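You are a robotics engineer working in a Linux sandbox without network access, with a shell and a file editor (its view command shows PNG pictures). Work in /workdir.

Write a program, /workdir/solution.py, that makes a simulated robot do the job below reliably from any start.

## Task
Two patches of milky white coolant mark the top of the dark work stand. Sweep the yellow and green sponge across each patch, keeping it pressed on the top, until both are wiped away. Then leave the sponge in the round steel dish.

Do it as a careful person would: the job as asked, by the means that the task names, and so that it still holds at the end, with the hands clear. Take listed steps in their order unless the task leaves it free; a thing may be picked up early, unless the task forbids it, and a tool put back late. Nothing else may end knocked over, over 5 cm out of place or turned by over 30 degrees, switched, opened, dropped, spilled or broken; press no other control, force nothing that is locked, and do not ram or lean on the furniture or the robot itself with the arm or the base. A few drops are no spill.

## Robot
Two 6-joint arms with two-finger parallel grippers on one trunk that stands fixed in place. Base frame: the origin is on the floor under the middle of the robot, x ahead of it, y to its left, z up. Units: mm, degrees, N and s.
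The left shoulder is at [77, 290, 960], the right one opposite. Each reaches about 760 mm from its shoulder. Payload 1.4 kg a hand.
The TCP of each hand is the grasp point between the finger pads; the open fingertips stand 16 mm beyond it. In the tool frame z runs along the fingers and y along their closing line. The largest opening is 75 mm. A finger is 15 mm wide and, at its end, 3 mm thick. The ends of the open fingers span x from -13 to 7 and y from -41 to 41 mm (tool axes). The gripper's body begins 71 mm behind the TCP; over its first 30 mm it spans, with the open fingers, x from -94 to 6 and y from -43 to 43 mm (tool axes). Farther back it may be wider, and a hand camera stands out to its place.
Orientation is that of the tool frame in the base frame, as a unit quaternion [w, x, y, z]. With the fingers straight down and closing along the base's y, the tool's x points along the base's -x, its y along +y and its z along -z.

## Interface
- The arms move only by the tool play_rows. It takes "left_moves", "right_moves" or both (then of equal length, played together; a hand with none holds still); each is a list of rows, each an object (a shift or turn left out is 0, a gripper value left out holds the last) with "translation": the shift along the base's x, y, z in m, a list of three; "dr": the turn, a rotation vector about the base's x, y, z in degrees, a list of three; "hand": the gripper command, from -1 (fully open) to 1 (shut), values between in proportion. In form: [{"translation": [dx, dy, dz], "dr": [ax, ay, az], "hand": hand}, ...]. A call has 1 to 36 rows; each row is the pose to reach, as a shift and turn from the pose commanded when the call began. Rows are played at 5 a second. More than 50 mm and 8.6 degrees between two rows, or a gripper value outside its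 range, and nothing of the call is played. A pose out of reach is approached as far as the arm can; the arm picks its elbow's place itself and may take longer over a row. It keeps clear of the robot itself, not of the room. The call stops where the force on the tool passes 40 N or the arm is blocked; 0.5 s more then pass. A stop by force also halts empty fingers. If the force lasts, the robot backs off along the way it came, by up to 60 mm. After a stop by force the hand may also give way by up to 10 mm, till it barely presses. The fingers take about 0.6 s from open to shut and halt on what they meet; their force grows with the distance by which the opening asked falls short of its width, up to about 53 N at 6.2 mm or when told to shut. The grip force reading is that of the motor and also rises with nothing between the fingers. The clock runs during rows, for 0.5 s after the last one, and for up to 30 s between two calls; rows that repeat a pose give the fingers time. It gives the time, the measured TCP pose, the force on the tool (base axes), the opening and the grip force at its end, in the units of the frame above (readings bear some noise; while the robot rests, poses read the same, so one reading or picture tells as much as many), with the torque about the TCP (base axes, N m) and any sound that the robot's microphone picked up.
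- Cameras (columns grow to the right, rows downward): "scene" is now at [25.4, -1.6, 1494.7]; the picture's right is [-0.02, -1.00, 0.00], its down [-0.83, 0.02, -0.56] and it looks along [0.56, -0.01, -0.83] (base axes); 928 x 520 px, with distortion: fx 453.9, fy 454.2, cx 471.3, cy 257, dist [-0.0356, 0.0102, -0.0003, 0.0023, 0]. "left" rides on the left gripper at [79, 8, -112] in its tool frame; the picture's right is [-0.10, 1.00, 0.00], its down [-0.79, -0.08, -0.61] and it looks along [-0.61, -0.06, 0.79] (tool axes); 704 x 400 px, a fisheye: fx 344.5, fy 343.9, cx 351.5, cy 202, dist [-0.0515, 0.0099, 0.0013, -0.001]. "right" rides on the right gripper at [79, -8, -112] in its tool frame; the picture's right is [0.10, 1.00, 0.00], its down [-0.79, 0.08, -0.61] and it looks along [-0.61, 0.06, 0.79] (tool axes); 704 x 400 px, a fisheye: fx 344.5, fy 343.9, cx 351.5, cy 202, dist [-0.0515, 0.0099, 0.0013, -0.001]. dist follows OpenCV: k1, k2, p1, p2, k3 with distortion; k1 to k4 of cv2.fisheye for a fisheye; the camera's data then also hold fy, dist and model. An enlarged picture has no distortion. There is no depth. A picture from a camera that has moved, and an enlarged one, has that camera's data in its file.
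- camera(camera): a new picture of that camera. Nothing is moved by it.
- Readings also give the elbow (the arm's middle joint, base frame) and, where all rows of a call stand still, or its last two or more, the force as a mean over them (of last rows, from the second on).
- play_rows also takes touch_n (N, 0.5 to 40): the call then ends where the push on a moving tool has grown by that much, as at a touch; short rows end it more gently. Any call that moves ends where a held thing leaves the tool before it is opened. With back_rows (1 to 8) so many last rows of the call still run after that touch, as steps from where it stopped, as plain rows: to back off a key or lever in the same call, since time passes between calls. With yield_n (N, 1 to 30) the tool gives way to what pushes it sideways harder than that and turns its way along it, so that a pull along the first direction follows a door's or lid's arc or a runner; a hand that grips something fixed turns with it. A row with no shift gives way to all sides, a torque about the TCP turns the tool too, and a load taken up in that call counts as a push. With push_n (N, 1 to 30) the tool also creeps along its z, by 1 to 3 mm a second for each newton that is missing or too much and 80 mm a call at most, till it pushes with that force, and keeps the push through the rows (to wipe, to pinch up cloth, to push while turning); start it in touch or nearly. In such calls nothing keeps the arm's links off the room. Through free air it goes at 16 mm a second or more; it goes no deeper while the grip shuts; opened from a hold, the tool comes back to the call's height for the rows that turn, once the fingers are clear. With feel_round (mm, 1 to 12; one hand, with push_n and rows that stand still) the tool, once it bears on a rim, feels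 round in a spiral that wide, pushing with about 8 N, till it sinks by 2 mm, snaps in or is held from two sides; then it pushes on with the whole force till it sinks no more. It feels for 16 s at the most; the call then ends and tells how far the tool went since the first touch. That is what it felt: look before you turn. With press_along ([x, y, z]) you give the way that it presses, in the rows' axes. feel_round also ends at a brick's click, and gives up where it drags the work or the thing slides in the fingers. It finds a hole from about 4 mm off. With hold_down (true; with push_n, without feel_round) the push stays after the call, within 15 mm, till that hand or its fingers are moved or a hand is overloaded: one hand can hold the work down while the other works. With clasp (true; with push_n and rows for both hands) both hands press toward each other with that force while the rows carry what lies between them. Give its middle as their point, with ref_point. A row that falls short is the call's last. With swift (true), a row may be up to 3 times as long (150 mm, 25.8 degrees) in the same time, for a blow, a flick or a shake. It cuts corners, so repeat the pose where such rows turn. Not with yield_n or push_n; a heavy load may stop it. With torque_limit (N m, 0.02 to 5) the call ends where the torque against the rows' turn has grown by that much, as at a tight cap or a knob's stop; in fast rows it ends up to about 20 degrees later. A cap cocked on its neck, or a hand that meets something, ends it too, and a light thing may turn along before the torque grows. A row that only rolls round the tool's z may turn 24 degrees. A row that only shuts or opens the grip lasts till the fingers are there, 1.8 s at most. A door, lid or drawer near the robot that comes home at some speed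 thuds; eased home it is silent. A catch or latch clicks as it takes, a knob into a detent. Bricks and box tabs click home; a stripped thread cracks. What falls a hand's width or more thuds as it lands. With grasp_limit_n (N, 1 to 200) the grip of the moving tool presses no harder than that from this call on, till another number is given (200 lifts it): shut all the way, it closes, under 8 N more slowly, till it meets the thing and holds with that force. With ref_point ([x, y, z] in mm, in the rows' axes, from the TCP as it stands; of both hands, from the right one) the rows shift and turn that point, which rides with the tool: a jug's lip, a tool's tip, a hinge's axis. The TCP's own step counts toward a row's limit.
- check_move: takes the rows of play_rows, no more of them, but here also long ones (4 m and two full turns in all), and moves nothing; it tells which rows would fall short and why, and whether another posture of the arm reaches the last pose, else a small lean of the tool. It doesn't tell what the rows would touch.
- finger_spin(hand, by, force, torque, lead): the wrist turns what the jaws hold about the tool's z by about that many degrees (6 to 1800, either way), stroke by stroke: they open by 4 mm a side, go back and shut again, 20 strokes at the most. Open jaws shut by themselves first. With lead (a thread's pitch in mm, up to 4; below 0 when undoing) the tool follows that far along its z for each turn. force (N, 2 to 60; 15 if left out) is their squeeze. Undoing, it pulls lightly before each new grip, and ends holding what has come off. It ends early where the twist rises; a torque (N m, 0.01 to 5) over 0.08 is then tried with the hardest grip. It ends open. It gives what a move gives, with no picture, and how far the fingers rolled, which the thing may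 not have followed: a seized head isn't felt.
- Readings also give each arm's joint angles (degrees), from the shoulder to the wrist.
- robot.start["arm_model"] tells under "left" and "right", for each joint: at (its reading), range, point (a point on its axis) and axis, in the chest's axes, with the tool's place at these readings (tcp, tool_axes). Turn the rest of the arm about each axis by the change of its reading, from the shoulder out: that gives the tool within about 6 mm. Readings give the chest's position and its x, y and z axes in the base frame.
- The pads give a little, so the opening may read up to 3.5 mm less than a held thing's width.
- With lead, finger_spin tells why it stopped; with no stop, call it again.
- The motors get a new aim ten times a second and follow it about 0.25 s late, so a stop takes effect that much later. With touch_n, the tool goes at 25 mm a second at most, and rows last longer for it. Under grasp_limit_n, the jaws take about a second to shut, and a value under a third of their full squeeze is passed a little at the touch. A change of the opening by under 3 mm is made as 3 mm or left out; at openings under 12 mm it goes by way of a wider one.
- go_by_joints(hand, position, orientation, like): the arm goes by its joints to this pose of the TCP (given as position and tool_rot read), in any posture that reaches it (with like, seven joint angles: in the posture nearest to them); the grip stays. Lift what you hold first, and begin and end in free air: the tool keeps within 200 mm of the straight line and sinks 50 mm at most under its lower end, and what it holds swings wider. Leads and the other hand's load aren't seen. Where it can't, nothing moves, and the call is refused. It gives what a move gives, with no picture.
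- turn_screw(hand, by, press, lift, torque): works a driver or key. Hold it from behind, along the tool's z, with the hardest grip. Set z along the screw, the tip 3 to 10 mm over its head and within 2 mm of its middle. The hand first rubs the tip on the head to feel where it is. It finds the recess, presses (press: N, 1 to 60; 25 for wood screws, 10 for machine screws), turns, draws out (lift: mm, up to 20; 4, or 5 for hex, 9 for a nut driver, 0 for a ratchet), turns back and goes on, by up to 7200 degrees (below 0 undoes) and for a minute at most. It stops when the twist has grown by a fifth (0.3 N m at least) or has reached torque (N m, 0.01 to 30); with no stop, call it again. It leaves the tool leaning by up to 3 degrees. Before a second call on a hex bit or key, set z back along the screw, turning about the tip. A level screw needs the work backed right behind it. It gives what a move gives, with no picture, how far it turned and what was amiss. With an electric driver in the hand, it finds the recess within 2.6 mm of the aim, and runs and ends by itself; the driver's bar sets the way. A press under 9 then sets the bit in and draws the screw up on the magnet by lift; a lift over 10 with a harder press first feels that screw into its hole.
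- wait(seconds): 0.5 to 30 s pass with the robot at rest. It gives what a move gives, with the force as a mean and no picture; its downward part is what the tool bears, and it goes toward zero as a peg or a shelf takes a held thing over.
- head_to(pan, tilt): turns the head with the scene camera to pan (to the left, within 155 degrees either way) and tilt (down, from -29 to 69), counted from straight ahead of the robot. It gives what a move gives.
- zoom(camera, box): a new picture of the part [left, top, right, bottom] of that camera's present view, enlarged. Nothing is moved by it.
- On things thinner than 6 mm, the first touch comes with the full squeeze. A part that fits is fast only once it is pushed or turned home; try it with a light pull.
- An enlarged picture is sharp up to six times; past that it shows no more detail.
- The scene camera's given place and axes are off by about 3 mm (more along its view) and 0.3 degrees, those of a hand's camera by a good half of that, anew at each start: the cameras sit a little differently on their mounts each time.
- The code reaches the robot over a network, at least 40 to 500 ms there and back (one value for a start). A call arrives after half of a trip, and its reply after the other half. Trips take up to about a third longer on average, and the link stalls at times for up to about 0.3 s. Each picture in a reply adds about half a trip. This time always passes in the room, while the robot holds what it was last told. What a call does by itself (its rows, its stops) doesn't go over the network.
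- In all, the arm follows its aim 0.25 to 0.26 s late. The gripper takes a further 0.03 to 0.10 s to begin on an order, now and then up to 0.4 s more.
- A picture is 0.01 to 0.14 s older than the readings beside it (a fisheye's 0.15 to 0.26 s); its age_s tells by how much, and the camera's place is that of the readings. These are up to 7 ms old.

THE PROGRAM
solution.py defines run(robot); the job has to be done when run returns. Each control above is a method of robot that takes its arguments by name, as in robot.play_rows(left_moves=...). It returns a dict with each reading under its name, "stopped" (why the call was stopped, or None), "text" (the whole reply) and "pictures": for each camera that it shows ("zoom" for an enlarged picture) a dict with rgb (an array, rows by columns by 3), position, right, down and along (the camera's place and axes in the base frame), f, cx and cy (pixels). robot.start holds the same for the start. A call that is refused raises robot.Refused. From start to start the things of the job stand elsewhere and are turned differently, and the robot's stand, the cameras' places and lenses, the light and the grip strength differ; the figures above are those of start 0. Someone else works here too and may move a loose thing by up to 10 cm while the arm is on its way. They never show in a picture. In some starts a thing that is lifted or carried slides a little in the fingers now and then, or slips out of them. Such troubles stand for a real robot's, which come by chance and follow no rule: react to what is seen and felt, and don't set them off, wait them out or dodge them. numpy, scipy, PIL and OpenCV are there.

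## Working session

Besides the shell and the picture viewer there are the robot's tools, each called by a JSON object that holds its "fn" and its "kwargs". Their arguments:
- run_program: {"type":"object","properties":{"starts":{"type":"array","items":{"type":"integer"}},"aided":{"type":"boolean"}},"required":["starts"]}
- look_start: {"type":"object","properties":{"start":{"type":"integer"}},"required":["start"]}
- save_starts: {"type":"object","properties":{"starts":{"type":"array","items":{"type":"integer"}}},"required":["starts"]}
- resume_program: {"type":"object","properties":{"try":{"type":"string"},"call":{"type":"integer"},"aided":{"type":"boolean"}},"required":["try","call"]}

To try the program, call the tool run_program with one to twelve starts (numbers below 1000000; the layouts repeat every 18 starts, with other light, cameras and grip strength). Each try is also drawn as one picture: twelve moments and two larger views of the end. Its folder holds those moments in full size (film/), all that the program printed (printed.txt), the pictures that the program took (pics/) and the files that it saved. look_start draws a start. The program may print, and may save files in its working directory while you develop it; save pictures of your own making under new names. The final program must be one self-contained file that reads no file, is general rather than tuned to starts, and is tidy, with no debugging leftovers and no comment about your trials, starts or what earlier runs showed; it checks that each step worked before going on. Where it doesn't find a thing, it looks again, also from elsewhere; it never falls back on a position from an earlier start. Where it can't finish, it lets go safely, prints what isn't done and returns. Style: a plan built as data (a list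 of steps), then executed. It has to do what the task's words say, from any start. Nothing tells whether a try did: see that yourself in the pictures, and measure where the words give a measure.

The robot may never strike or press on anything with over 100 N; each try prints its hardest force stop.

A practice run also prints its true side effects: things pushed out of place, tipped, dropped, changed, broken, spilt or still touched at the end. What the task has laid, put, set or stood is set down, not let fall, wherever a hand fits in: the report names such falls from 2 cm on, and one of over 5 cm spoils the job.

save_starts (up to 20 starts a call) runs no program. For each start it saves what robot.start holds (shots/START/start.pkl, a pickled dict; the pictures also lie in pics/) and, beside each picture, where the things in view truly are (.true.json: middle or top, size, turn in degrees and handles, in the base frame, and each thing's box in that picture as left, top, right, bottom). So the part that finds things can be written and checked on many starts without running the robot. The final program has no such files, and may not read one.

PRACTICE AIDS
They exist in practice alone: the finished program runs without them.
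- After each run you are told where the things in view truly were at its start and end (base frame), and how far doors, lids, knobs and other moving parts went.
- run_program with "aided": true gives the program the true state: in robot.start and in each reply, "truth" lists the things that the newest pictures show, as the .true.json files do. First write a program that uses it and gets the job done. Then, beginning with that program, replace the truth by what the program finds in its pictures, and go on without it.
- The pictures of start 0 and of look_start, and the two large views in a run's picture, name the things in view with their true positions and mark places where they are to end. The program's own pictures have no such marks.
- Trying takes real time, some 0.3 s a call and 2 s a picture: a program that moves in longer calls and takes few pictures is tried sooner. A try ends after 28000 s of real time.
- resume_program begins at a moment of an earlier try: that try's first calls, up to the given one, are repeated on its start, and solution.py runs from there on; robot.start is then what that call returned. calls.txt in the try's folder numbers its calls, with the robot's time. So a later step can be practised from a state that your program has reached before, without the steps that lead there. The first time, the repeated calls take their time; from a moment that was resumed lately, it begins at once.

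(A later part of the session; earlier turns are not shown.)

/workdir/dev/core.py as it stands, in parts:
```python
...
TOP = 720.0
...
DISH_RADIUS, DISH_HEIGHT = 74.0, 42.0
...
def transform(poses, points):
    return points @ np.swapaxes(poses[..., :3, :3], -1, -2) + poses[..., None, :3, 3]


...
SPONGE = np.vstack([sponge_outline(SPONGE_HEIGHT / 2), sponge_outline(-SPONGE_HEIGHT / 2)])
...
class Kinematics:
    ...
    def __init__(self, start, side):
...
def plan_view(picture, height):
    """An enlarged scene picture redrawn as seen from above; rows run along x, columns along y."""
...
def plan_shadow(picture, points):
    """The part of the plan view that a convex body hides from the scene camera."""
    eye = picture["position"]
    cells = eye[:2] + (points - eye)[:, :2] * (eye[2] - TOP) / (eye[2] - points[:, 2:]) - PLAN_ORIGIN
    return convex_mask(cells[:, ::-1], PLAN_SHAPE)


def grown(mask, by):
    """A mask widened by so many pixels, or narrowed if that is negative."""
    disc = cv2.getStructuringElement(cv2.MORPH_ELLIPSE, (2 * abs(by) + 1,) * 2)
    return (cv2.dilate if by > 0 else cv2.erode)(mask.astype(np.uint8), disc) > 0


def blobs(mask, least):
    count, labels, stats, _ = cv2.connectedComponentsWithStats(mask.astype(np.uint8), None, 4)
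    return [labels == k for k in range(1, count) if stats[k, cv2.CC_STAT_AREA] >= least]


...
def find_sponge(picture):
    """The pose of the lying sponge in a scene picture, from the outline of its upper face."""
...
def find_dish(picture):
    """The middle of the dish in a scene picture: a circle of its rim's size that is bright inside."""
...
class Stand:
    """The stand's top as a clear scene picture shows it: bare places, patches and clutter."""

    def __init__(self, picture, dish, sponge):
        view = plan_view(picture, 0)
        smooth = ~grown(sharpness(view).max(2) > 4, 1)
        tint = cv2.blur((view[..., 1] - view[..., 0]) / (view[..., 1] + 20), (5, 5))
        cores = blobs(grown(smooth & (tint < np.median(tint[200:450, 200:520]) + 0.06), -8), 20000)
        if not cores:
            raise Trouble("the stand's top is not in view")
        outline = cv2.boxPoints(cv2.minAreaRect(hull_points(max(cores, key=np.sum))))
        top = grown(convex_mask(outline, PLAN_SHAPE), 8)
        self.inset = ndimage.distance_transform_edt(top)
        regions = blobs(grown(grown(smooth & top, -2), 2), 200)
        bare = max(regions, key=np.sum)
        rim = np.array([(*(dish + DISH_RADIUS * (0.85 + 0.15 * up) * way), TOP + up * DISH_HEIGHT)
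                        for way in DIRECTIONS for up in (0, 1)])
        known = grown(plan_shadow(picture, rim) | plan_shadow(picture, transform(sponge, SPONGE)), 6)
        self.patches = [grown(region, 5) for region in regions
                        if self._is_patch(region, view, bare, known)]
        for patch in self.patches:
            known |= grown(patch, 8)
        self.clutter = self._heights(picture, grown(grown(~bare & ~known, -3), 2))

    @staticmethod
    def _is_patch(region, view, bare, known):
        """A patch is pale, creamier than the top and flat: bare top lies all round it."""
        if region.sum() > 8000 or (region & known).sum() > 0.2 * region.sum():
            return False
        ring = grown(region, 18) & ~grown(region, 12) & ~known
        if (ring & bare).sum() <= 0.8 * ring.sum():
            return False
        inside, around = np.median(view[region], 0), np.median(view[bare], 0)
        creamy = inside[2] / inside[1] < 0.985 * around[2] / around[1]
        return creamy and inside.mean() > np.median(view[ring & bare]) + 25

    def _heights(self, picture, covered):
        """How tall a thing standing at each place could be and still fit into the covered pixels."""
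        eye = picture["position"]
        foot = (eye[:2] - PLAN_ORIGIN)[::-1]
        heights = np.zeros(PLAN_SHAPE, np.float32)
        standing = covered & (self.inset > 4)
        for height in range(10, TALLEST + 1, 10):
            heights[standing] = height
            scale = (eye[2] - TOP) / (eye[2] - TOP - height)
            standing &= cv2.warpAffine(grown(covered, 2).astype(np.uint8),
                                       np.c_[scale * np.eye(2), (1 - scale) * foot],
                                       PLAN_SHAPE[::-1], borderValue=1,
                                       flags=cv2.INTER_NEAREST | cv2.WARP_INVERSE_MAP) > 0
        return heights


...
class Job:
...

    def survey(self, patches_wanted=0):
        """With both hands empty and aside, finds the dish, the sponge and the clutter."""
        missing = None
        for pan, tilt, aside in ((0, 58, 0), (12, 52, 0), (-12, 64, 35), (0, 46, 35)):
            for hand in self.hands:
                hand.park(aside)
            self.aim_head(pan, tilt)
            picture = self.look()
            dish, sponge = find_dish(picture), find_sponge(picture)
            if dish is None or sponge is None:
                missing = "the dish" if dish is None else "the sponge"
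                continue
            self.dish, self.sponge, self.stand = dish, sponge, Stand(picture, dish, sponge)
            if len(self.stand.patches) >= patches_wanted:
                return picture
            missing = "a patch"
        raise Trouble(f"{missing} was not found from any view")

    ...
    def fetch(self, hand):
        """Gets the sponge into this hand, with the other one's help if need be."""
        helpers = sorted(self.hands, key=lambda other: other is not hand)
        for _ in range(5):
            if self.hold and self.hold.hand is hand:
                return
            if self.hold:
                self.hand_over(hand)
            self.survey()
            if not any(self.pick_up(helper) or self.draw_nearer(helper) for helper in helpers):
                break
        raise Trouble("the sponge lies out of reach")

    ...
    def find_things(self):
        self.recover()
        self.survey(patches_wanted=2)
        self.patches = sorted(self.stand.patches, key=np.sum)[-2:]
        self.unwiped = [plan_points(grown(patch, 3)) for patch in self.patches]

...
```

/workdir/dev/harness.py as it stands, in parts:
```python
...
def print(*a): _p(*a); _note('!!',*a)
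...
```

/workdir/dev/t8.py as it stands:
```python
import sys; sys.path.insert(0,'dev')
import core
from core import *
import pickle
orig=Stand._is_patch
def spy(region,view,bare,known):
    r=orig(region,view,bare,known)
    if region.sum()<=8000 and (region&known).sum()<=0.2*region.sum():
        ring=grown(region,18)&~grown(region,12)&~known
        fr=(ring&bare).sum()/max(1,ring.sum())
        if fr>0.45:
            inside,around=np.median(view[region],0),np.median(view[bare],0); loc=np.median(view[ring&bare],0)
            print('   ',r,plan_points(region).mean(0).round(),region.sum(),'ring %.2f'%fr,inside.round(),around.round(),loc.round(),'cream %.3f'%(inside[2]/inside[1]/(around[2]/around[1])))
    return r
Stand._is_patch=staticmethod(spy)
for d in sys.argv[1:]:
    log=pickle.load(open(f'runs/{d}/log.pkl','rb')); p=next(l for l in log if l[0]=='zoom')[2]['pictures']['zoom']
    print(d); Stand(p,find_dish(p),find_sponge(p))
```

```bash
cd /workdir && sed -i 's/inside,around=np.median(view\[region\],0),np.median(view\[bare\],0)/inside,around=np.mean(view[region],0),np.mean(view[bare],0)/; s/if fr>0.45:/if fr>0.75 and view[region].mean()>140:/' dev/t8.py && python dev/t8.py 008_start4 008_start17 007_start17 006_start0 006_start1 006_start2 006_start3 006_start5 006_start6 006_start7 | cut -c1-130
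```

```text
008_start4
    True [448.  -9.] 1554 ring 1.00 [210. 217. 214.] [102. 107. 109.] [90. 96. 97.] cream 0.974
    True [ 477. -159.] 1596 ring 1.00 [200. 208. 204.] [102. 107. 109.] [133. 140. 142.] cream 0.968
    False [672.  47.] 1531 ring 0.82 [169. 176. 179.] [102. 107. 109.] [76. 80. 81.] cream 0.999
    False [673. 143.] 1147 ring 0.81 [170. 177. 179.] [102. 107. 109.] [73. 78. 80.] cream 0.995
008_start17
    True [352. -58.] 1611 ring 1.00 [222. 222. 216.] [121. 120. 119.] [106. 105. 103.] cream 0.979
    True [ 383. -211.] 1641 ring 1.00 [213. 214. 206.] [121. 120. 119.] [138. 138. 138.] cream 0.970
    False [580.  99.] 1388 ring 0.81 [179. 179. 177.] [121. 120. 119.] [90. 89. 87.] cream 0.995
007_start17
    False [352. -58.] 1623 ring 1.00 [222. 222. 216.] [119. 121. 118.] [105. 104. 103.] cream 0.992
    False [ 382. -211.] 1639 ring 1.00 [213. 214. 206.] [119. 121. 118.] [137. 137. 138.] cream 0.984
    False [581.   2.] 1683 ring 0.87 [174. 174. 172.] [119. 121. 118.] [91. 89. 87.] cream 1.012
    False [580.  95.] 1160 ring 0.77 [188. 188. 185.] [119. 121. 118.] [90. 89. 86.] cream 1.006
006_start0
    True [451.  -8.] 1508 ring 1.00 [233. 235. 231.] [110. 113. 113.] [102. 105. 104.] cream 0.978
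    False [ 480. -155.] 1391 ring 0.80 [225. 228. 223.] [110. 113. 113.] [146. 149. 149.] cream 0.973
    False [677.  48.] 1515 ring 0.80 [191. 195. 196.] [110. 113. 113.] [87. 90. 91.] cream 1.005
006_start1
    True [399.  -7.] 1328 ring 1.00 [225. 238. 240.] [110. 117. 120.] [106. 113. 117.] cream 0.980
    True [ 429. -158.] 1577 ring 1.00 [214. 228. 228.] [110. 117. 120.] [135. 145. 149.] cream 0.973
    False [623.  50.] 1444 ring 0.79 [185. 197. 203.] [110. 117. 120.] [86. 92. 95.] cream 1.002
    False [622. 146.] 1158 ring 0.83 [184. 195. 200.] [110. 117. 120.] [85. 91. 93.] cream 0.997
006_start2
    True [353.  -9.] 1562 ring 1.00 [230. 226. 216.] [114. 112. 111.] [103. 100.  98.] cream 0.966
    True [ 384. -159.] 1597 ring 1.00 [219. 216. 205.] [114. 112. 111.] [132. 130. 131.] cream 0.960
    False [577.  49.] 1460 ring 0.77 [190. 187. 183.] [114. 112. 111.] [91. 88. 87.] cream 0.990
006_start3
    True [403.  -9.] 1595 ring 1.00 [209. 210. 205.] [106. 105. 106.] [102. 101. 101.] cream 0.971
    True [ 434. -160.] 1633 ring 1.00 [201. 202. 196.] [106. 105. 106.] [133. 133. 136.] cream 0.965
    False [628.  49.] 1505 ring 0.83 [174. 175. 174.] [106. 105. 106.] [84. 83. 83.] cream 0.994
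    False [628. 146.] 1212 ring 0.93 [173. 174. 172.] [106. 105. 106.] [79. 78. 76.] cream 0.988
006_start5
    True [351.  -7.] 1267 ring 1.00 [237. 244. 242.] [116. 121. 124.] [100. 105. 108.] cream 0.965
    True [ 381. -159.] 1593 ring 1.00 [224. 232. 228.] [116. 121. 124.] [133. 140. 144.] cream 0.958
006_start6
    True [349.  44.] 1501 ring 1.00 [232. 234. 231.] [117. 116. 118.] [101.  99.  98.] cream 0.974
    True [ 379. -108.] 1622 ring 1.00 [222. 225. 220.] [117. 116. 118.] [130. 130. 134.] cream 0.967
    False [574. 101.] 1503 ring 0.79 [195. 197. 198.] [117. 116. 118.] [97. 96. 96.] cream 0.996
    False [583. 179.] 281 ring 0.88 [204. 206. 207.] [117. 116. 118.] [90. 89. 87.] cream 0.992
006_start7
    False [405.  43.] 1549 ring 1.00 [234. 241. 235.] [116. 120. 118.] [103. 104. 101.] cream 0.995
    False [ 435. -108.] 1598 ring 1.00 [227. 234. 227.] [116. 120. 118.] [139. 143. 145.] cream 0.989
    False [630. 100.] 1460 ring 0.75 [198. 203. 203.] [116. 120. 118.] [99. 99. 98.] cream 1.015
```

```bash
cd /workdir && cat > /tmp/t.py <<'EOF'
import sys; sys.path.insert(0,'dev')
from core import *
import pickle
ims=[]
def spy(region,view,bare,known):
    global B; B=bare; return False
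Stand._is_patch=staticmethod(spy)
for d in ['008_start17','007_start17','006_start7']:
    log=pickle.load(open(f'runs/{d}/log.pkl','rb')); p=next(l for l in log if l[0]=='zoom')[2]['pictures']['zoom']
    S=Stand(p,find_dish(p),find_sponge(p)); v=plan_view(p,0); print((S.inset>0).sum(),B.sum(),v[B].mean(0))
    t=np.clip(128+8*(v-v.mean(2,keepdims=True)),0,255).astype(np.uint8); t[~B]//=3
    ims.append(cv2.resize(t[::-1,::-1,::-1],None,fx=0.6,fy=0.6))
cv2.imwrite('view/a.jpg',np.hstack(ims))
EOF
python /tmp/t.py
```

```text
235289 170039 [120.790985 120.183876 119.3388  ]
235416 175609 [119.42038 120.65031 118.12511]
229544 141977 [116.19854 120.37157 118.17803]
```

View /workdir/view/a.jpg

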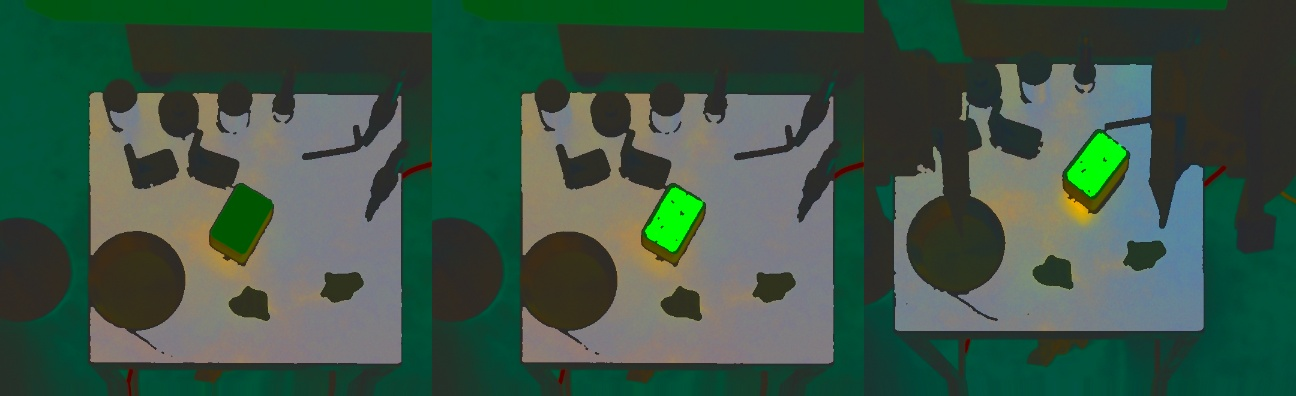

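```bash
cd /workdir && python - <<'EOF'
s=open('dev/core.py').read()
def rep(a,b):
    global s
    assert s.count(a)==1,a
    s=s.replace(a,b)
def between(a,b,new):
    global s
    i=s.index(a); j=s.index(b,i)
    s=s[:i]+new+s[j:]
rep("def __init__(self, picture, dish, sponge):","def __init__(self, picture, dish, sponge, patches=()):")
between("        regions = blobs(grown(grown(smooth & top","    def _heights(",'''        rim = np.array([(*(dish + DISH_RADIUS * (0.85 + 0.15 * up) * way), TOP + up * DISH_HEIGHT)
                        for way in DIRECTIONS for up in (0, 1)])
        known = grown(plan_shadow(picture, rim) | plan_shadow(picture, transform(sponge, SPONGE)), 6)
        regions = blobs(grown(grown(smooth & top & ~known, -2), 2), 400)
        bare = max(regions, key=np.sum)
        if not patches:
            scores = np.array([self._patch_score(region, view, bare, known) for region in regions])
            patches = [grown(regions[k], 5) for k in np.argsort(-scores)[:2] if scores[k] > 0.95]
        self.patches = patches
        for patch in patches:
            known |= grown(patch, 8)
        self.clutter = self._heights(picture, grown(grown(~bare & ~known, -3), 2))

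    @staticmethod
    def _patch_score(region, view, bare, known):
        """A patch is pale, creamier than the top and flat: bare top lies all round it."""
        ring = grown(region, 18) & ~grown(region, 12) & ~known
        if region.sum() > 8000 or not (ring & bare).any():
            return 0
        inside, around = view[region].mean(0), view[bare].mean(0)
        if inside.mean() < np.median(view[ring & bare]) + 20:
            return 0
        blueness = inside[2] / inside[1] / (around[2] / around[1])
        return (ring & bare).sum() / ring.sum() + 10 * (0.985 - blueness)

''')
rep('''    def survey(self, patches_wanted=0):
        """With both hands empty and aside, finds the dish, the sponge and the clutter."""''','''    def survey(self):
        """With both hands empty and aside, finds the dish, the sponge, the patches and the clutter."""''')
rep('''            self.dish, self.sponge, self.stand = dish, sponge, Stand(picture, dish, sponge)
            if len(self.stand.patches) >= patches_wanted:
                return picture
''','''            self.dish, self.sponge = dish, sponge
            self.stand = Stand(picture, dish, sponge, self.patches)
            if len(self.stand.patches) == 2:
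                self.patches = self.stand.patches
                return
''')
rep('''        self.survey(patches_wanted=2)
        self.patches = sorted(self.stand.patches, key=np.sum)[-2:]
''','''        self.survey()
''')
open('dev/core.py','w').write(s)
EOF
cat > dev/t8.py <<'EOF'
import sys; sys.path.insert(0,'dev')
from core import *
import pickle
orig=Stand._patch_score
def spy(*a):
    r=orig(*a); L.append(round(float(r),2)); return r
Stand._patch_score=staticmethod(spy)
for d in sys.argv[1:]:
    d=d.replace('runs/','')
    log=pickle.load(open(f'runs/{d}/log.pkl','rb')); p=next(l for l in log if l[0]=='zoom')[2]['pictures']['zoom']
    L=[]; S=Stand(p,find_dish(p),find_sponge(p)); print(d,sorted(L)[::-1][:4],[int(q.sum()) for q in S.patches],int((S.inset>0).sum()))
EOF
python dev/t8.py 008_start4 008_start17 007_start17 006_start0 006_start1 006_start2 006_start3 006_start5 006_start6 006_start7; cat dev/core.py dev/harness.py > solution.py
```

```text
008_start4 [1.17, 1.11, 0.71, 0.68] [2505, 2427] 227830
008_start17 [1.15, 1.07, 0.72, 0.61] [2567, 2507] 235289
007_start17 [1.15, 1.07, 0.74, 0.71] [2565, 2519] 235416
006_start0 [1.08, 0.92, 0.6, 0.52] [2469] 186770
006_start1 [1.12, 1.05, 0.71, 0.62] [2481, 2429] 228512
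006_start2 [1.25, 1.19, 0.73, 0.56] [2507, 2448] 227959
006_start3 [1.2, 1.14, 0.9, 0.74] [2553, 2491] 230771
006_start5 [1.27, 1.2, 0.62, 0.57] [2506, 2455] 216529
006_start6 [1.18, 1.11, 0.68, 0.48] [2537, 2485] 232364
006_start7 [1.13, 1.08, 0.63, 0.46] [2503, 2450] 229544
```

{"fn": "run_program", "kwargs": {"starts": [17,9], "aided": true}}

```text
start 17: the program ran to its end; ended at 262 s after 189 calls; force stops 1, the hardest at 40 N; side effects: parts dish was pushed out of place; picture: runs/011_start17/film.png
truly, at the start (base frame, mm): sponge middle [472.0, -42.0, 736.0]; steel parts dish middle [368.0, 124.0, 741.0], turned 173.0 degrees; cast angle bracket middle [569.0, 101.0, 742.0], turned -69.0 degrees; cast angle bracket middle [571.0, 1.0, 742.0], turned -108.0 degrees; round aluminium billet middle [660.0, 150.0, 740.0], turned 30.0 degrees; turned pulley middle [655.0, 60.0, 733.0], turned 0.0 degrees; round aluminium billet middle [655.0, -30.0, 740.0], turned -30.0 degrees; stepped steel shaft middle [550.0, -278.0, 762.0], turned 120.0 degrees; dark work stand middle [475.0, -50.0, 360.0], turned -90.0 degrees; stepped steel shaft middle [665.0, -110.0, 762.0], turned -60.0 degrees; hex key middle [615.0, -190.0, 722.0], turned -80.0 degrees
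truly, at the end (base frame, mm): sponge middle [357.0, 91.0, 750.0]; steel parts dish middle [352.0, 96.0, 741.0], turned 124.0 degrees; low pedestal fan rotor middle [136.0, 571.0, 900.0], turned to 0.0 degrees (shut 0.0, open 360.0); stepped steel shaft middle [550.0, -278.0, 762.0], turned 120.0 degrees
truly, parts that move: low pedestal fan rotor turns from 0 (shut) to 360 (open) degrees: 0 at the start, 0 to 0 on the way, 0 at the end
Trying to leave the sponge in the dish: the left arm stopped in row 10 (left hand): the arm was blocked; the commanded pose is now the measured one.
Done: both patches are wiped away and the sponge lies in the dish.

start 9: the program ran to its end; ended at 561 s after 480 calls; force stops 0; side effects: crew sponge tipped; picture: runs/011_start9/film.png
truly, at the start (base frame, mm): sponge middle [643.0, -162.0, 736.0]; steel parts dish middle [538.0, 132.0, 741.0], turned -88.0 degrees; stepped steel shaft middle [650.0, -278.0, 762.0], turned 120.0 degrees; hex key middle [715.0, -190.0, 722.0], turned -80.0 degrees; cast angle bracket middle [671.0, 1.0, 742.0], turned -108.0 degrees; stepped steel shaft middle [765.0, -275.0, 762.0], turned -90.0 degrees; dark work stand middle [575.0, -50.0, 360.0], turned -90.0 degrees; stepped steel shaft middle [765.0, -110.0, 762.0], turned -60.0 degrees; cast angle bracket middle [669.0, 101.0, 742.0], turned -69.0 degrees; round aluminium billet middle [755.0, -30.0, 740.0], turned -30.0 degrees
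truly, at the end (base frame, mm): sponge middle [447.0, 35.0, 753.0]; steel parts dish middle [538.0, 132.0, 741.0], turned -88.0 degrees; low pedestal fan rotor middle [236.0, 571.0, 900.0], turned to 0.0 degrees (shut 0.0, open 360.0)
truly, parts that move: low pedestal fan rotor turns from 0 (shut) to 360 (open) degrees: 0 at the start, 0 to 0 on the way, 0 at the end
Trying to wipe both patches away: the right hand does not get down to the sponge.
Trying to wipe both patches away: the right hand does not get down to the sponge.
Trying to leave the sponge in the dish: the sponge does not lie as it was seen.
Trying to leave the sponge in the dish: the sponge does not lie as it was seen.
Trying to leave the sponge in the dish: the dish cannot be reached with this grasp.
Trying to leave the sponge in the dish: the dish cannot be reached with this grasp.
Trying to leave the sponge in the dish: the dish cannot be reached with this grasp.
Trying to leave the sponge in the dish: the dish cannot be reached with this grasp.
Trying to leave the sponge in the dish: the dish cannot be reached with this grasp.
Trying to leave the sponge in the dish: the sponge does not lie as it was seen.
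Not done: leave the sponge in the dish.
```

View /workdir/runs/011_start17/film.png

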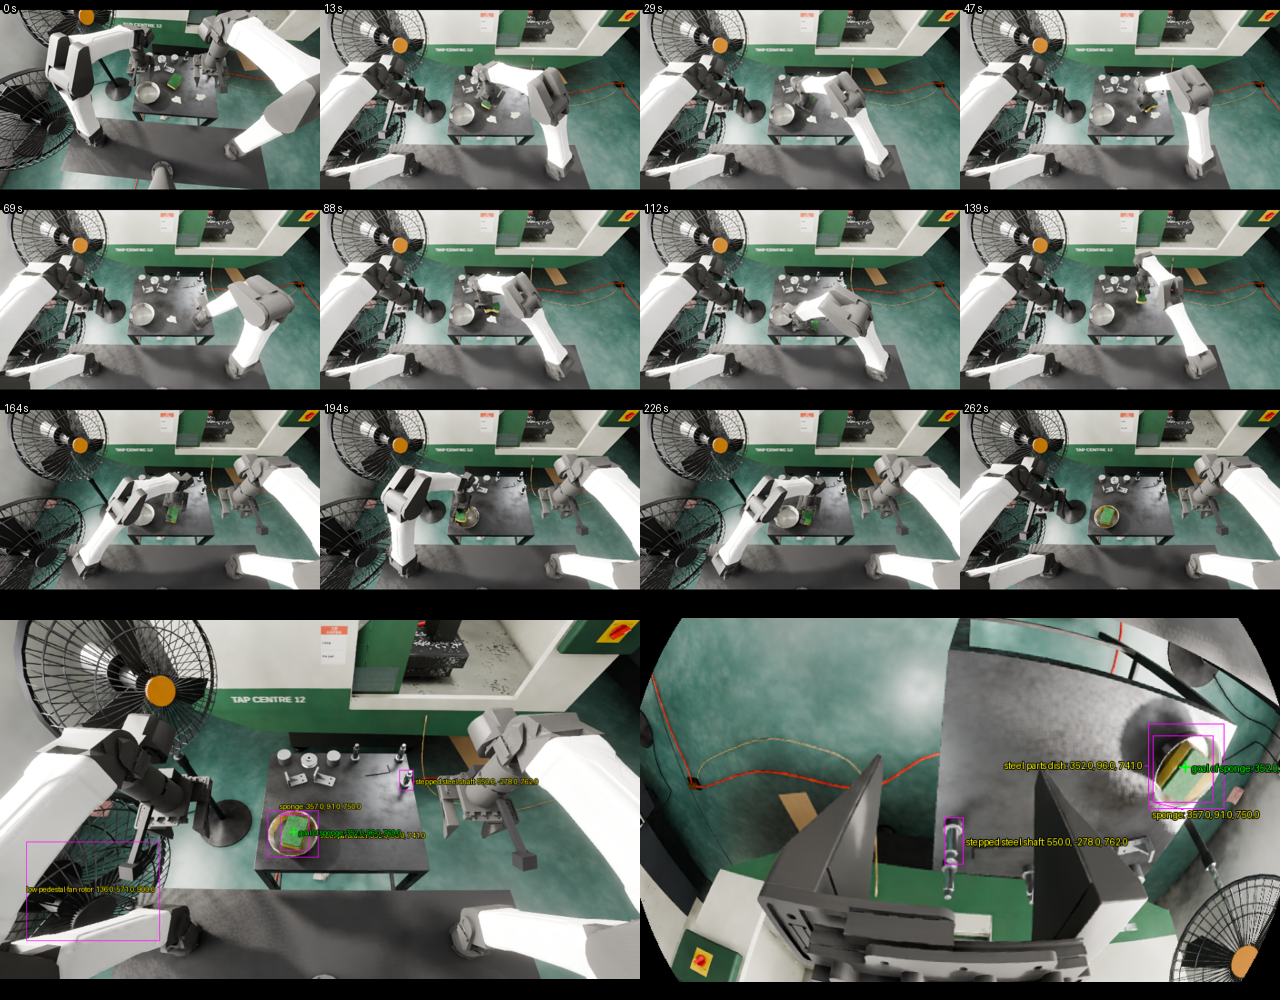

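```bash
cd /workdir && sed -e 's/ steel \[/ d[/; s/\.0,/,/g' runs/011_start17/trace.txt | cut -c1-135 | awk 'NR>9 && NR<48'; echo ...; sed -e 's/ steel \[/ d[/; s/\.0,/,/g' runs/011_start17/trace.txt | cut -c1-150 | awk '/show_patches/{f=1} f' | grep -v -E "lower<|creep<" | head -90
```

```text
    find_sponge ([475.8, -41.8], -30)
7 approach<pick_up t12.5 r n27 [432.4, -61.4, 874.7] F[-4.4, -4.4, 0.0] g75.1/0.0 q[39, 35, 0, 82, 60, 94, -109] 
8 approach<pick_up t14.0 r n4 [465.8, -36.9, 807.1] F[-7.5, -6.4, 1.2] g75.1/0.0 q[39, 50, 0, 73, 54, 94, -110] 
9 sight<line_up<pick_up sponge[472, -42, 736.0] d[368, 124, 741.0]
    fit_sponge ([470, -35.1, 735.8], 149.9, [-0.3, -2.9])
10 settle<line_up<pick_up t15.6 r n3 [468.8, -33.7, 780.6] F[3.3, 3.2, -0.2] g75.1/0.0 q[39, 50, 0, 79, 45, 93, -111] 
11 grip<calibrate_camera<line_up<pick_up t17.9 r n5 [468.6, -33.9, 780.2] F[0.1, 0.6, 1.2] g4.0/0.1 q[39, 50, 0, 79, 45, 93, -111] 
12 calibrate_camera<line_up<pick_up sponge[472, -42, 736.0] d[368, 124, 741.0]
    find_fingertip None
13 grip<calibrate_camera<line_up<pick_up t20.4 r n5 [468.4, -34, 779.9] F[1, 0.7, 0.4] g75.1/0.1 q[39, 50, 0, 79, 45, 93, -111] 
14 sight<line_up<pick_up sponge[472, -42, 736.0] d[368, 124, 741.0]
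    fit_sponge ([469.9, -35.9, 736.4], 149.8, [-0.6, -3.4])
15 creep<line_up<pick_up t21.6 r n1 [466.2, -36.5, 776.9] F[2.5, 3.7, -0.1] g75.1/0.0 q[38, 50, 0, 80, 45, 93, -111] 
16 sight<line_up<pick_up sponge[472, -42, 736.0] d[368, 124, 741.0]
    fit_sponge ([469.8, -36.2, 736.5], 149.8, [0.2, -2.8])
17 creep<line_up<pick_up t22.8 r n1 [467.1, -35.9, 776.2] F[-1.8, -1.7, 2.1] g75.1/0.1 q[38, 50, 0, 80, 44, 93, -111] 
18 creep<line_up<pick_up t23.7 r n1 [467.5, -35.5, 774.5] F[2.2, 3.6, 0.6] g75.1/0.1 q[38, 50, 0, 80, 43, 93, -111] 
19 creep<line_up<pick_up t24.6 r n1 [467.8, -36.2, 771.5] F[-0.8, 0.1, 2.1] g75.1/0.0 q[38, 50, 0, 81, 43, 93, -111] 
20 creep<line_up<pick_up t25.5 r n1 [467.4, -37, 766.8] F[-0.4, 0.1, 1.0] g75.1/0.0 q[38, 51, 0, 81, 42, 93, -111] 
21 creep<line_up<pick_up t26.4 r n1 [468, -37, 762.4] F[-1.2, 0, 1.8] g75.1/0.1 q[38, 52, 0, 81, 42, 93, -111] 
22 creep<line_up<pick_up t27.3 r n1 [466.6, -38, 759.1] F[-2.7, -2.1, 2.1] g75.1/0.1 q[38, 52, 0, 81, 42, 93, -111] 
23 sight<line_up<pick_up sponge[472, -42, 736.0] d[368, 124, 741.0]
    fit_sponge ([469.4, -36.5, 736.1], 149.7, [-0.3, -3.5])
24 creep<line_up<pick_up t28.5 r n1 [465.9, -38, 754.5] F[-7.4, -6.2, 1.2] g75.1/0.0 q[38, 53, 0, 81, 41, 93, -111] 
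25 creep<line_up<pick_up t29.4 r n1 [468.2, -36.1, 754.4] F[-4.6, -3.5, 1.1] g75.1/0.1 q[38, 53, 0, 80, 41, 93, -111] 
26 creep<line_up<pick_up t30.3 r n1 [469.5, -35.9, 752.4] F[-1.1, -1, 1.1] g75.1/0.0 q[38, 53, 0, 80, 41, 93, -111] 
27 creep<line_up<pick_up t31.2 r n1 [470.5, -35.2, 750.9] F[-0.2, 0.4, 2.8] g75.1/0.0 q[38, 54, 0, 80, 40, 93, -111] 
28 sight<line_up<pick_up sponge[472, -42, 736.0] d[368, 124, 741.0]
    fit_sponge ([469.3, -36.9, 736.1], 149.8, [-0.5, -3.1])
29 grip<pick_up t33.6 r n5 [472.3, -34.8, 752.7] F[-2.2, -0.8, 3.7] g32.0/10.8 q[38, 54, 0, 80, 41, 93, -111] 
30 pick_up sponge[475, -39, 737.0] d[368, 124, 741.0]
    find_sponge_end 61
31 settle<lift<pick_up t35.3 r n3 [466.5, -39, 760.2] F[3.1, 3.3, -2.8] g31.7/9.5 q[38, 52, 0, 80, 43, 93, -111] 
32 settle<lift<pick_up t36.4 r n2 [470.1, -35.5, 776.5] F[1.3, 1.2, -3.5] g31.7/9.2 q[38, 51, 0, 79, 45, 93, -111] 
33 check_hold<pick_up sponge[473, -40, 755.0] d[368, 124, 741.0]
    find_sponge_end 58
34 carry<wipe t39.1 r n8 [439.7, -170.2, 783.1] F[6.3, 3.6, -2.7] g31.7/8.3 q[26, 37, 0, 101, 38, 93, -94] 
35 check_hold<carry<wipe sponge[441, -174, 764.0] d[368, 124, 741.0]
...
83 carry<show_patches t138.6 r n16 [493.4, -118.3, 788.5] F[-0.3, -0.2, 0.2] g31.7/9.2 q[19, 74, 0, 29, 79, 86, 18] 
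84 check_hold<carry<show_patches sponge[492, -121, 768.0] d[368, 124, 741.0]
    find_sponge_end 58
85 look<note_remains sponge[492, -121, 768.0] d[368, 124, 741.0]
    remains 0
    remains 0
86 carry<hand_over t142.2 r n7 [371.1, -63, 769.4] F[1, 1.3, -1.0] g31.7/8.6 q[30, 49, 0, 85, 49, 83, 44] 
87 check_hold<carry<hand_over sponge[373, -69, 748.0] d[368, 124, 741.0]
    find_sponge_end 58
88 settle<touch_down<set_down<hand_over t143.4 r n1 [371.5, -59.4, 764.0] F[4.4, 1.8, -1.5] g31.7/9.0 q[30, 48, 0, 87, 46, 83, 45] 
95 grip<set_down<hand_over t153.1 r n5 [373, -55.7, 756.0] F[1, 0, 1.0] g75.1/0.0 q[30, 48, 0, 89, 42, 83, 45] 
96 set_down<hand_over t155.0 r n6 [373.4, -62.9, 814.2] F[2.9, 3.9, -2.8] g75.1/0.0 q[29, 43, 0, 85, 53, 83, 44] 
97 rise<park<survey t156.1 r n2 [370.8, -64.1, 852.7] F[0.5, 0.2, -2.1] g75.1/0.0 q[29, 40, 0, 81, 61, 83, 44] 
98 park<survey t158.6 r n9 [243.4, -283.1, 1002.1] F[0, 2.5, 0.2] g75.1/0.0 q[4, -14, 0, 111, 77, 90, 4] 
99 look<survey sponge[375, -62, 736.0] d[368, 124, 741.0]
    find_dish [371. 124.]
    find_sponge ([378.1, -62.1], -15)
100 approach<pick_up t162.0 l n11 [350.5, -29.1, 875.5] F[-5.3, 5.6, -0.9] g75.1/0.0 q[46, 45, 0, 65, 65, 92, 31] 
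101 approach<pick_up t163.5 l n4 [374, -58.8, 807.2] F[-8.6, 10.5, 0.3] g75.1/0.1 q[46, 60, 0, 53, 62, 92, 31] 
102 sight<line_up<pick_up sponge[375, -62, 736.0] d[368, 124, 741.0]
    fit_sponge ([381.3, -50.5, 736.9], -16.7, [2, -5.1])
103 settle<line_up<pick_up t165.2 l n3 [384.7, -59.5, 782.7] F[-8, 8.5, 0.7] g75.1/0.1 q[46, 71, 0, 37, 71, 94, 30] 
104 settle<line_up<pick_up t166.1 l n1 [382.9, -53.9, 778.1] F[-0.3, 0.3, 0.0] g75.1/0.1 q[46, 71, 0, 38, 71, 94, 29] 
105 grip<calibrate_camera<line_up<pick_up t168.2 l n5 [383.1, -53.6, 778.2] F[-3.4, 2.2, 1.0] g3.2/0.1 q[46, 71, 0, 37, 71, 94, 29] 
106 calibrate_camera<line_up<pick_up sponge[375, -62, 736.0] d[368, 124, 741.0]
    find_fingertip [7.59036621 5.55645749]
107 grip<calibrate_camera<line_up<pick_up t170.6 l n5 [381.7, -51.7, 773.4] F[-3.8, 3.6, -0.6] g75.1/0.1 q[46, 71, 0, 39, 70, 94, 29] 
108 sight<line_up<pick_up sponge[375, -63, 736.0] d[368, 124, 741.0]
    fit_sponge ([381.7, -55.9, 737.3], -19.1, [2.2, -4.6])
109 sight<line_up<pick_up sponge[375, -63, 736.0] d[368, 124, 741.0]
    fit_sponge ([381.6, -55.9, 737.2], -19.2, [2, -4.7])
118 sight<line_up<pick_up sponge[375, -63, 736.0] d[368, 124, 741.0]
    fit_sponge ([381.6, -56.8, 737.3], -19.1, [1.9, -4.6])
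122 sight<line_up<pick_up sponge[375, -63, 736.0] d[368, 124, 741.0]
    fit_sponge ([381.8, -57.3, 737.4], -19.1, [1.8, -4.6])
123 grip<pick_up t183.9 l n5 [383, -58.5, 750.4] F[0.4, -0.3, 2.4] g31.7/11.7 q[47, 75, 0, 37, 68, 94, 30] 
124 pick_up sponge[374, -67, 737.0] d[368, 124, 741.0]
    find_sponge_end 73
125 settle<lift<pick_up t185.5 l n3 [379.6, -53.8, 758.8] F[7.9, -7.1, -3.1] g31.5/10.9 q[46, 74, 0, 35, 71, 94, 30] 
126 settle<lift<pick_up t186.6 l n2 [382.7, -58.8, 775.2] F[4.9, -4.6, -2.0] g31.5/10.7 q[47, 74, 0, 32, 74, 94, 30] 
127 check_hold<pick_up sponge[373, -64, 757.0] d[368, 124, 741.0]
    find_sponge_end 69
128 settle<lift<carry t188.2 l n3 [377.5, -52.1, 796.5] F[5.9, -5.3, -3.7] g31.5/10.6 q[47, 76, 0, 23, 83, 94, 30] 
129 settle<lift<carry t189.3 l n2 [391.6, -67.5, 831.0] F[3.9, -3.7, -0.8] g31.5/10.7 q[47, 73, 0, 21, 82, 94, 30] 
130 carry t192.5 l n10 [370.2, 123.2, 806.6] F[-3.2, 1.3, 0.4] g31.7/10.8 q[29, 36, 0, 96, 46, 94, 16] stopped in row 10 (left hand): the arm was bloc
!! Trying to leave the sponge in the dish: the left arm stopped in row 10 (left hand): the arm was blocked; the commanded pose is now the measured one
131 settle<lift<carry<recover t193.8 l n1 [370.9, 122.8, 809.4] F[-1.8, 0.6, -2.7] g31.5/10.9 q[29, 36, 0, 96, 46, 94, 16] 
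132 settle<lift<carry<recover t194.7 l n1 [375, 121.4, 818.2] F[1.6, -0.9, -2.3] g31.5/10.4 q[29, 35, 0, 95, 48, 94, 16] 
133 carry<recover t196.9 l n8 [374.1, -18.1, 827.0] F[-6.3, 7.7, -0.8] g31.5/10.6 q[44, 53, 0, 60, 64, 95, 31] 
134 check_hold<carry<recover sponge[368, -28, 811.0] d[352, 96, 741.0]
    find_sponge_end 69
135 settle<touch_down<set_down<recover t199.2 l n6 [368.8, -18.3, 764.1] F[0, 0.2, 1.0] g31.5/10.7 q[45, 59, 0, 65, 55, 95, 32] 
136 settle<touch_down<set_down<recover t200.1 l n1 [365.6, -16.7, 760.2] F[1.2, -1.3, 2.8] g31.5/10.2 q[45, 59, 0, 66, 55, 95, 32] 
142 grip<set_down<recover t208.5 l n5 [366.1, -18.7, 751.8] F[-0.8, 1.5, 2.4] g74.9/0.1 q[45, 60, 0, 66, 53, 95, 32] 
143 set_down<recover t210.4 l n6 [359.6, -17.4, 801.2] F[1, -0.5, -2.7] g74.9/0.1 q[45, 57, 0, 61, 64, 95, 32] 
144 rise<park<recover t211.8 l n3 [366.6, -20.5, 855.7] F[7.5, -7.6, -1.3] g74.9/0.1 q[45, 56, 0, 49, 76, 95, 32] 
145 park<recover t214.7 l n11 [249.1, 282.2, 1000.9] F[3.4, -1.4, 1.1] g74.9/0.0 q[4, -13, 0, 111, 76, 90, 5] 
146 look<survey sponge[360, -27, 736.0] d[352, 96, 741.0]
    find_dish [355.  96.]
    find_sponge ([363.1, -25.6], -13)
147 approach<pick_up t217.9 l n10 [340.6, 5.1, 880.1] F[-5, 6.4, -1.4] g74.9/0.1 q[44, 35, 0, 79, 58, 93, 31] 
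148 approach<pick_up t219.4 l n4 [368.1, -24.8, 809.8] F[-6.2, 6.6, 0.7] g74.9/0.0 q[44, 49, 0, 71, 53, 93, 31] 
149 sight<line_up<pick_up sponge[360, -27, 736.0] d[352, 96, 741.0]
    fit_sponge ([360.5, -15.1, 737.1], -14, [4.4, -4.0])
150 settle<line_up<pick_up t221.1 l n3 [364.6, -21.4, 781.2] F[-7.5, 5.8, 1.2] g74.9/0.0 q[44, 58, 0, 63, 59, 92, 30] 
151 settle<line_up<pick_up t221.9 l n1 [364.8, -20.9, 781.8] F[0.7, -1.9, 0.3] g74.9/0.0 q[44, 58, 0, 63, 59, 92, 30] 
152 sight<line_up<pick_up sponge[360, -27, 736.0] d[352, 96, 741.0]
    fit_sponge ([362.7, -15.5, 738.6], -14, [3.8, -4.0])
155 sight<line_up<pick_up sponge[360, -26, 736.0] d[352, 96, 741.0]
    fit_sponge ([362.6, -15.9, 738.6], -14, [3.9, -3.8])
160 sight<line_up<pick_up sponge[360, -27, 736.0] d[352, 96, 741.0]
    fit_sponge ([362.7, -17, 738.4], -13.9, [3.6, -3.7])
164 sight<line_up<pick_up sponge[360, -27, 736.0] d[352, 96, 741.0]
    fit_sponge ([363.3, -17.9, 738.0], -13.7, [3.2, -3.8])
165 grip<pick_up t233.8 l n5 [366.8, -19.5, 752.4] F[-1.2, 1.6, 2.6] g31.9/10.9 q[44, 61, 0, 64, 55, 92, 29] 
166 pick_up sponge[359, -29, 737.0] d[352, 96, 741.0]
    find_sponge_end 65
167 settle<lift<pick_up t235.4 l n3 [361.7, -14.1, 761.2] F[3.2, -2.7, -3.6] g31.7/9.3 q[44, 60, 0, 63, 58, 92, 29] 
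168 settle<lift<pick_up t236.5 l n2 [366.7, -19.4, 778.3] F[-5, 4.8, -1.2] g31.7/9.1 q[44, 59, 0, 62, 59, 92, 30] 
169 check_hold<pick_up sponge[358, -29, 758.0] d[352, 96, 741.0]
    find_sponge_end 59
170 settle<lift<carry t238.1 l n3 [367, -20.2, 812.1] F[5, -3.8, -2.6] g31.7/9.4 q[44, 56, 0, 59, 65, 92, 29] 
171 carry t240.2 l n7 [365.1, 99, 819.1] F[4.1, -3.9, -0.4] g31.7/8.9 q[32, 37, 0, 92, 50, 92, 17] 
172 check_hold<carry sponge[360, 89, 800.0] d[352, 96, 741.0]
    find_sponge_end 59
173 settle t241.6 l n2 [361.4, 101, 807.8] F[2.2, -0.5, -0.1] g31.7/9.0 q[32, 37, 0, 95, 47, 92, 16] 
174 settle t242.5 l n1 [359.9, 102.2, 805.2] F[-2.3, 1.5, 1.0] g31.7/9.0 q[32, 37, 0, 95, 47, 92, 16] 
175 look<dish_has_moved sponge[355, 93, 786.0] d[352, 96, 741.0]
    find_dish [355.  95.]
176 settle<touch_down<set_down t244.4 l n4 [359.7, 101.5, 769.6] F[-0.6, 1.1, 3.7] g31.7/9.5 q[32, 42, 0, 96, 41, 92, 16] 
```

```bash
cd /workdir && python - <<'EOF'
import pickle,cv2,glob
log=pickle.load(open('runs/011_start17/log.pkl','rb'))
for c in (129,130):
    n,k,r=log[c-1]; print(r['text'][:900]); print([ [round(1000*x) for x in m['translation']] for m in k['left_moves']])
for t in log[-1][2]['truth']:
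    if t['name'] in('sponge','steel parts dish'): print(t)
f=sorted(glob.glob('runs/011_start17/film/*'))
print(f)
im=cv2.imread([x for x in f if '194' in x][0]); print(im.shape)
h,w=im.shape[:2]
a=cv2.resize(im[int(h*.25):int(h*.8),int(w*.3):int(w*.7)],(700,540),interpolation=cv2.INTER_CUBIC)
b=cv2.resize(log[-1][2]['pictures']['zoom']['rgb'][...,::-1],None,fx=0.8,fy=0.8)
import numpy as np
b=cv2.resize(b,(int(b.shape[1]*540/b.shape[0]),540))
cv2.imwrite('view/a.jpg',np.hstack([a,b]))
EOF
sed -e 's/ steel \[/ d[/; s/\.0,/,/g' runs/011_start17/trace.txt | cut -c1-150 | tail -18
```

```text
clock: 189.3
left_position: [391.6, -67.5, 831.0]
left_tool_rot: [0.044, 0.146, 0.988, 0.02]
left_contact_force: [3.9, -3.7, -0.8]
left_ft_torque: [0.01, 0.05, -0.02]
left_finger_gap: 31.5
left_grip_force: 10.7
left_joint angles: [47.0, 73.5, 0.0, 21.4, 82.6, 94.9, 30.1]
left_elbow: [246.0, 100.0, 1034.9]
right_position: [243.0, -283.6, 1001.7]
right_tool_rot: [0.046, 0.002, 0.999, 0.001]
right_contact_force: [0.8, 1.2, 0.5]
right_ft_torque: [0.0, -0.02, -0.03]
right_finger_gap: 75.1
right_grip_force: 0.0
right_joint angles: [4.3, -14.3, 0.0, 111.4, 77.7, 90.4, 4.6]
right_elbow: [15.1, -303.0, 1216.0]
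left joints allow a turn about the tool's z of: [10.0, -90.0]
chest position: [0.2, -0.0, 959.9]
chest axes: [[1.0, 0.0, 0.0], [0.0, 1.0, 0.0], [0.0, 0.0, 1.0]]
head pan, tilt: [0.0, 58.0]
[[3, -3, 7], [5, -7, 14]]
clock: 192.5
left_position: [370.2, 123.2, 806.6]
left_tool_rot: [0.019, 0.11, 0.993, 0.032]
left_contact_force: [-3.2, 1.3, 0.4]
left_ft_torque: [0.06, 0.01, -0.01]
left_finger_gap: 31.7
left_grip_force: 10.8
left_joint angles: [29.6, 36.5, 0.0, 96.7, 46.1, 94.2, 16.9]
left_elbow: [214.2, 212.9, 1171.9]
right_position: [243.0, -283.2, 1001.6]
right_tool_rot: [0.046, 0.002, 0.999, 0.001]
right_contact_force: [-0.9, 0.0, -0.3]
right_ft_torque: [0.03, 0.0, 0.05]
right_finger_gap: 75.1
right_grip_force: 0.0
right_joint angles: [4.4, -14.3, 0.0, 111.4, 77.6, 90.4, 4.6]
right_elbow: [15.1, -303.0, 1216.0]
left joints allow a turn about the tool's z of: [140.0, -100.0]
chest position: [0.2, -0.0, 959.9]
chest axes: [[1.0, 0.0, 0.0], [0.0, 1.0, 0.0], [0.0, 0.0, 1.0]]
head pan, tilt: [0.0, 58.0]
stops so far: 1
stopped in row 10 (left hand): the arm was blocked; the commanded pose is now the mea
[[-1, 20, -2], [-3, 39, -4], [-4, 59, -6], [-6, 78, -7], [-7, 98, -9], [-8, 117, -11], [-10, 137, -13], [-11, 157, -15], [-13, 176, -17], [-14, 196, -19]]
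{'name': 'sponge', 'centre': [357.0, 91.0, 750.0], 'corners': [[407.0, 109.0, 737.0], [321.0, 131.0, 751.0], [306.0, 73.0, 763.0], [393.0, 51.0, 763.0]], 'top_z': 766.0}
{'name': 'steel parts dish', 'centre': [352.0, 96.0, 741.0], 'size': [150.0, 146.0, 42.0], 'yaw': 124.0, 'tilt': 0, 'foot_top_z': [720.0, 762.0]}
['runs/011_start17/film/00_0s.png', 'runs/011_start17/film/01_13s.png', 'runs/011_start17/film/02_29s.png', 'runs/011_start17/film/03_47s.png', 'runs/011_start17/film/04_69s.png', 'runs/011_start17/film/05_88s.png', 'runs/011_start17/film/06_112s.png', 'runs/011_start17/film/07_139s.png', 'runs/011_start17/film/08_164s.png', 'runs/011_start17/film/09_194s.png', 'runs/011_start17/film/10_226s.png', 'runs/011_start17/film/11_262s.png']
(400, 640, 3)
    find_dish [355.  95.]
176 settle<touch_down<set_down t244.4 l n4 [359.7, 101.5, 769.6] F[-0.6, 1.1, 3.7] g31.7/9.5 q[32, 42, 0, 96, 41, 92, 16] 
177 settle<touch_down<set_down t245.3 l n1 [359.7, 100.5, 767.5] F[-2.8, 2.2, 4.6] g31.9/10.9 q[32, 42, 0, 96, 41, 92, 16] 
178 lower<touch_down<set_down t246.6 l n3 [359.6, 101, 766.4] F[-3.2, 2.3, 4.7] g31.9/10.8 q[32, 43, 0, 96, 41, 92, 16] 
179 lower<touch_down<set_down t247.9 l n3 [360.1, 101, 765.2] F[-2.1, 2.5, 6.6] g31.9/10.7 q[32, 43, 0, 96, 41, 92, 16] 
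180 lower<touch_down<set_down t249.2 l n3 [359.7, 101, 764.1] F[-2.9, 1.4, 6.9] g31.9/11.4 q[32, 43, 0, 96, 41, 92, 16] 
181 lower<touch_down<set_down t250.5 l n3 [360, 100.5, 763.2] F[-2.7, 1.1, 7.0] g32.0/11.5 q[32, 43, 0, 96, 41, 92, 16] 
182 lower<touch_down<set_down t251.8 l n3 [360, 100.4, 762.4] F[-2.6, 2.3, 9.5] g32.0/11.2 q[32, 43, 0, 96, 41, 92, 16] 
183 lower<touch_down<set_down t253.1 l n3 [360.3, 100.5, 761.3] F[-2.5, 1.7, 10.1] g32.0/11.8 q[32, 43, 0, 96, 40, 92, 16] 
184 grip<set_down t254.2 l n5 [358.9, 101.4, 752.6] F[0.3, 0.4, -0.1] g74.9/0.0 q[32, 45, 0, 96, 39, 92, 16] stopped in row 1 (left hand): the force o
185 grip<set_down t255.9 l n5 [358.9, 101.4, 752.5] F[0.7, -0.4, 0.3] g74.9/0.2 q[32, 45, 0, 96, 39, 92, 17] 
186 set_down t257.8 l n6 [357.2, 101.1, 815.1] F[2.5, -0.5, -2.3] g74.9/0.0 q[32, 38, 0, 92, 51, 92, 17] 
187 rise<park<survey t258.9 l n2 [355.8, 102.3, 852.7] F[-0.5, 0.9, -1.9] g74.9/0.1 q[32, 34, 0, 88, 59, 92, 17] 
188 park<survey t261.2 l n8 [241, 283.5, 994.5] F[-2.5, -1.5, -2.7] g74.9/0.0 q[4, -14, 0, 113, 76, 90, 5] 
189 look<survey sponge[357, 91, 750.0] d[352, 96, 741.0]
    find_dish [356.  99.]
    find_sponge ([365.8, 94.6], -14)
!! Done: both patches are wiped away and the sponge lies in the dish.
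```

View /workdir/view/a.jpg

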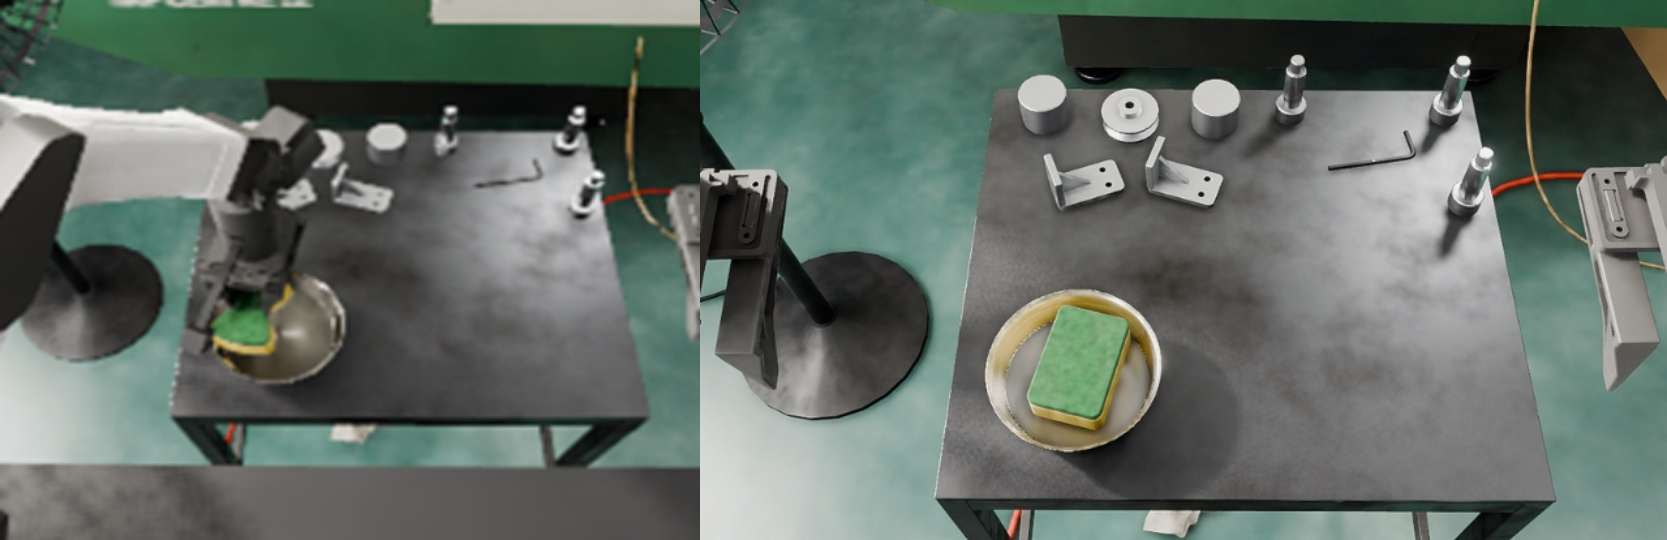

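```bash
cd /workdir && cat dev/core.py > solution.py && cat >> solution.py <<'EOF'

def run(robot):
    def show(r):
        print(r['clock'],r['left_position'],r['left_contact_force'],r['left_joint angles'],r['stopped'])
    def dish():
        print([(t['name'],t['centre'],t.get('yaw')) for t in robot.camera(camera='scene')['truth'] if t['name'] in('sponge','steel parts dish')])
    dish()
    show(robot.play_rows(left_moves=[{'translation':[-0.012*k,0.016*k,0.012*k]} for k in (1,2,3)]))
    dish()
    show(robot.play_rows(left_moves=[{'translation':[0.002*k,0.0148*k,0]} for k in range(1,11)]))
    dish()
EOF
```

```text
(no output)
```

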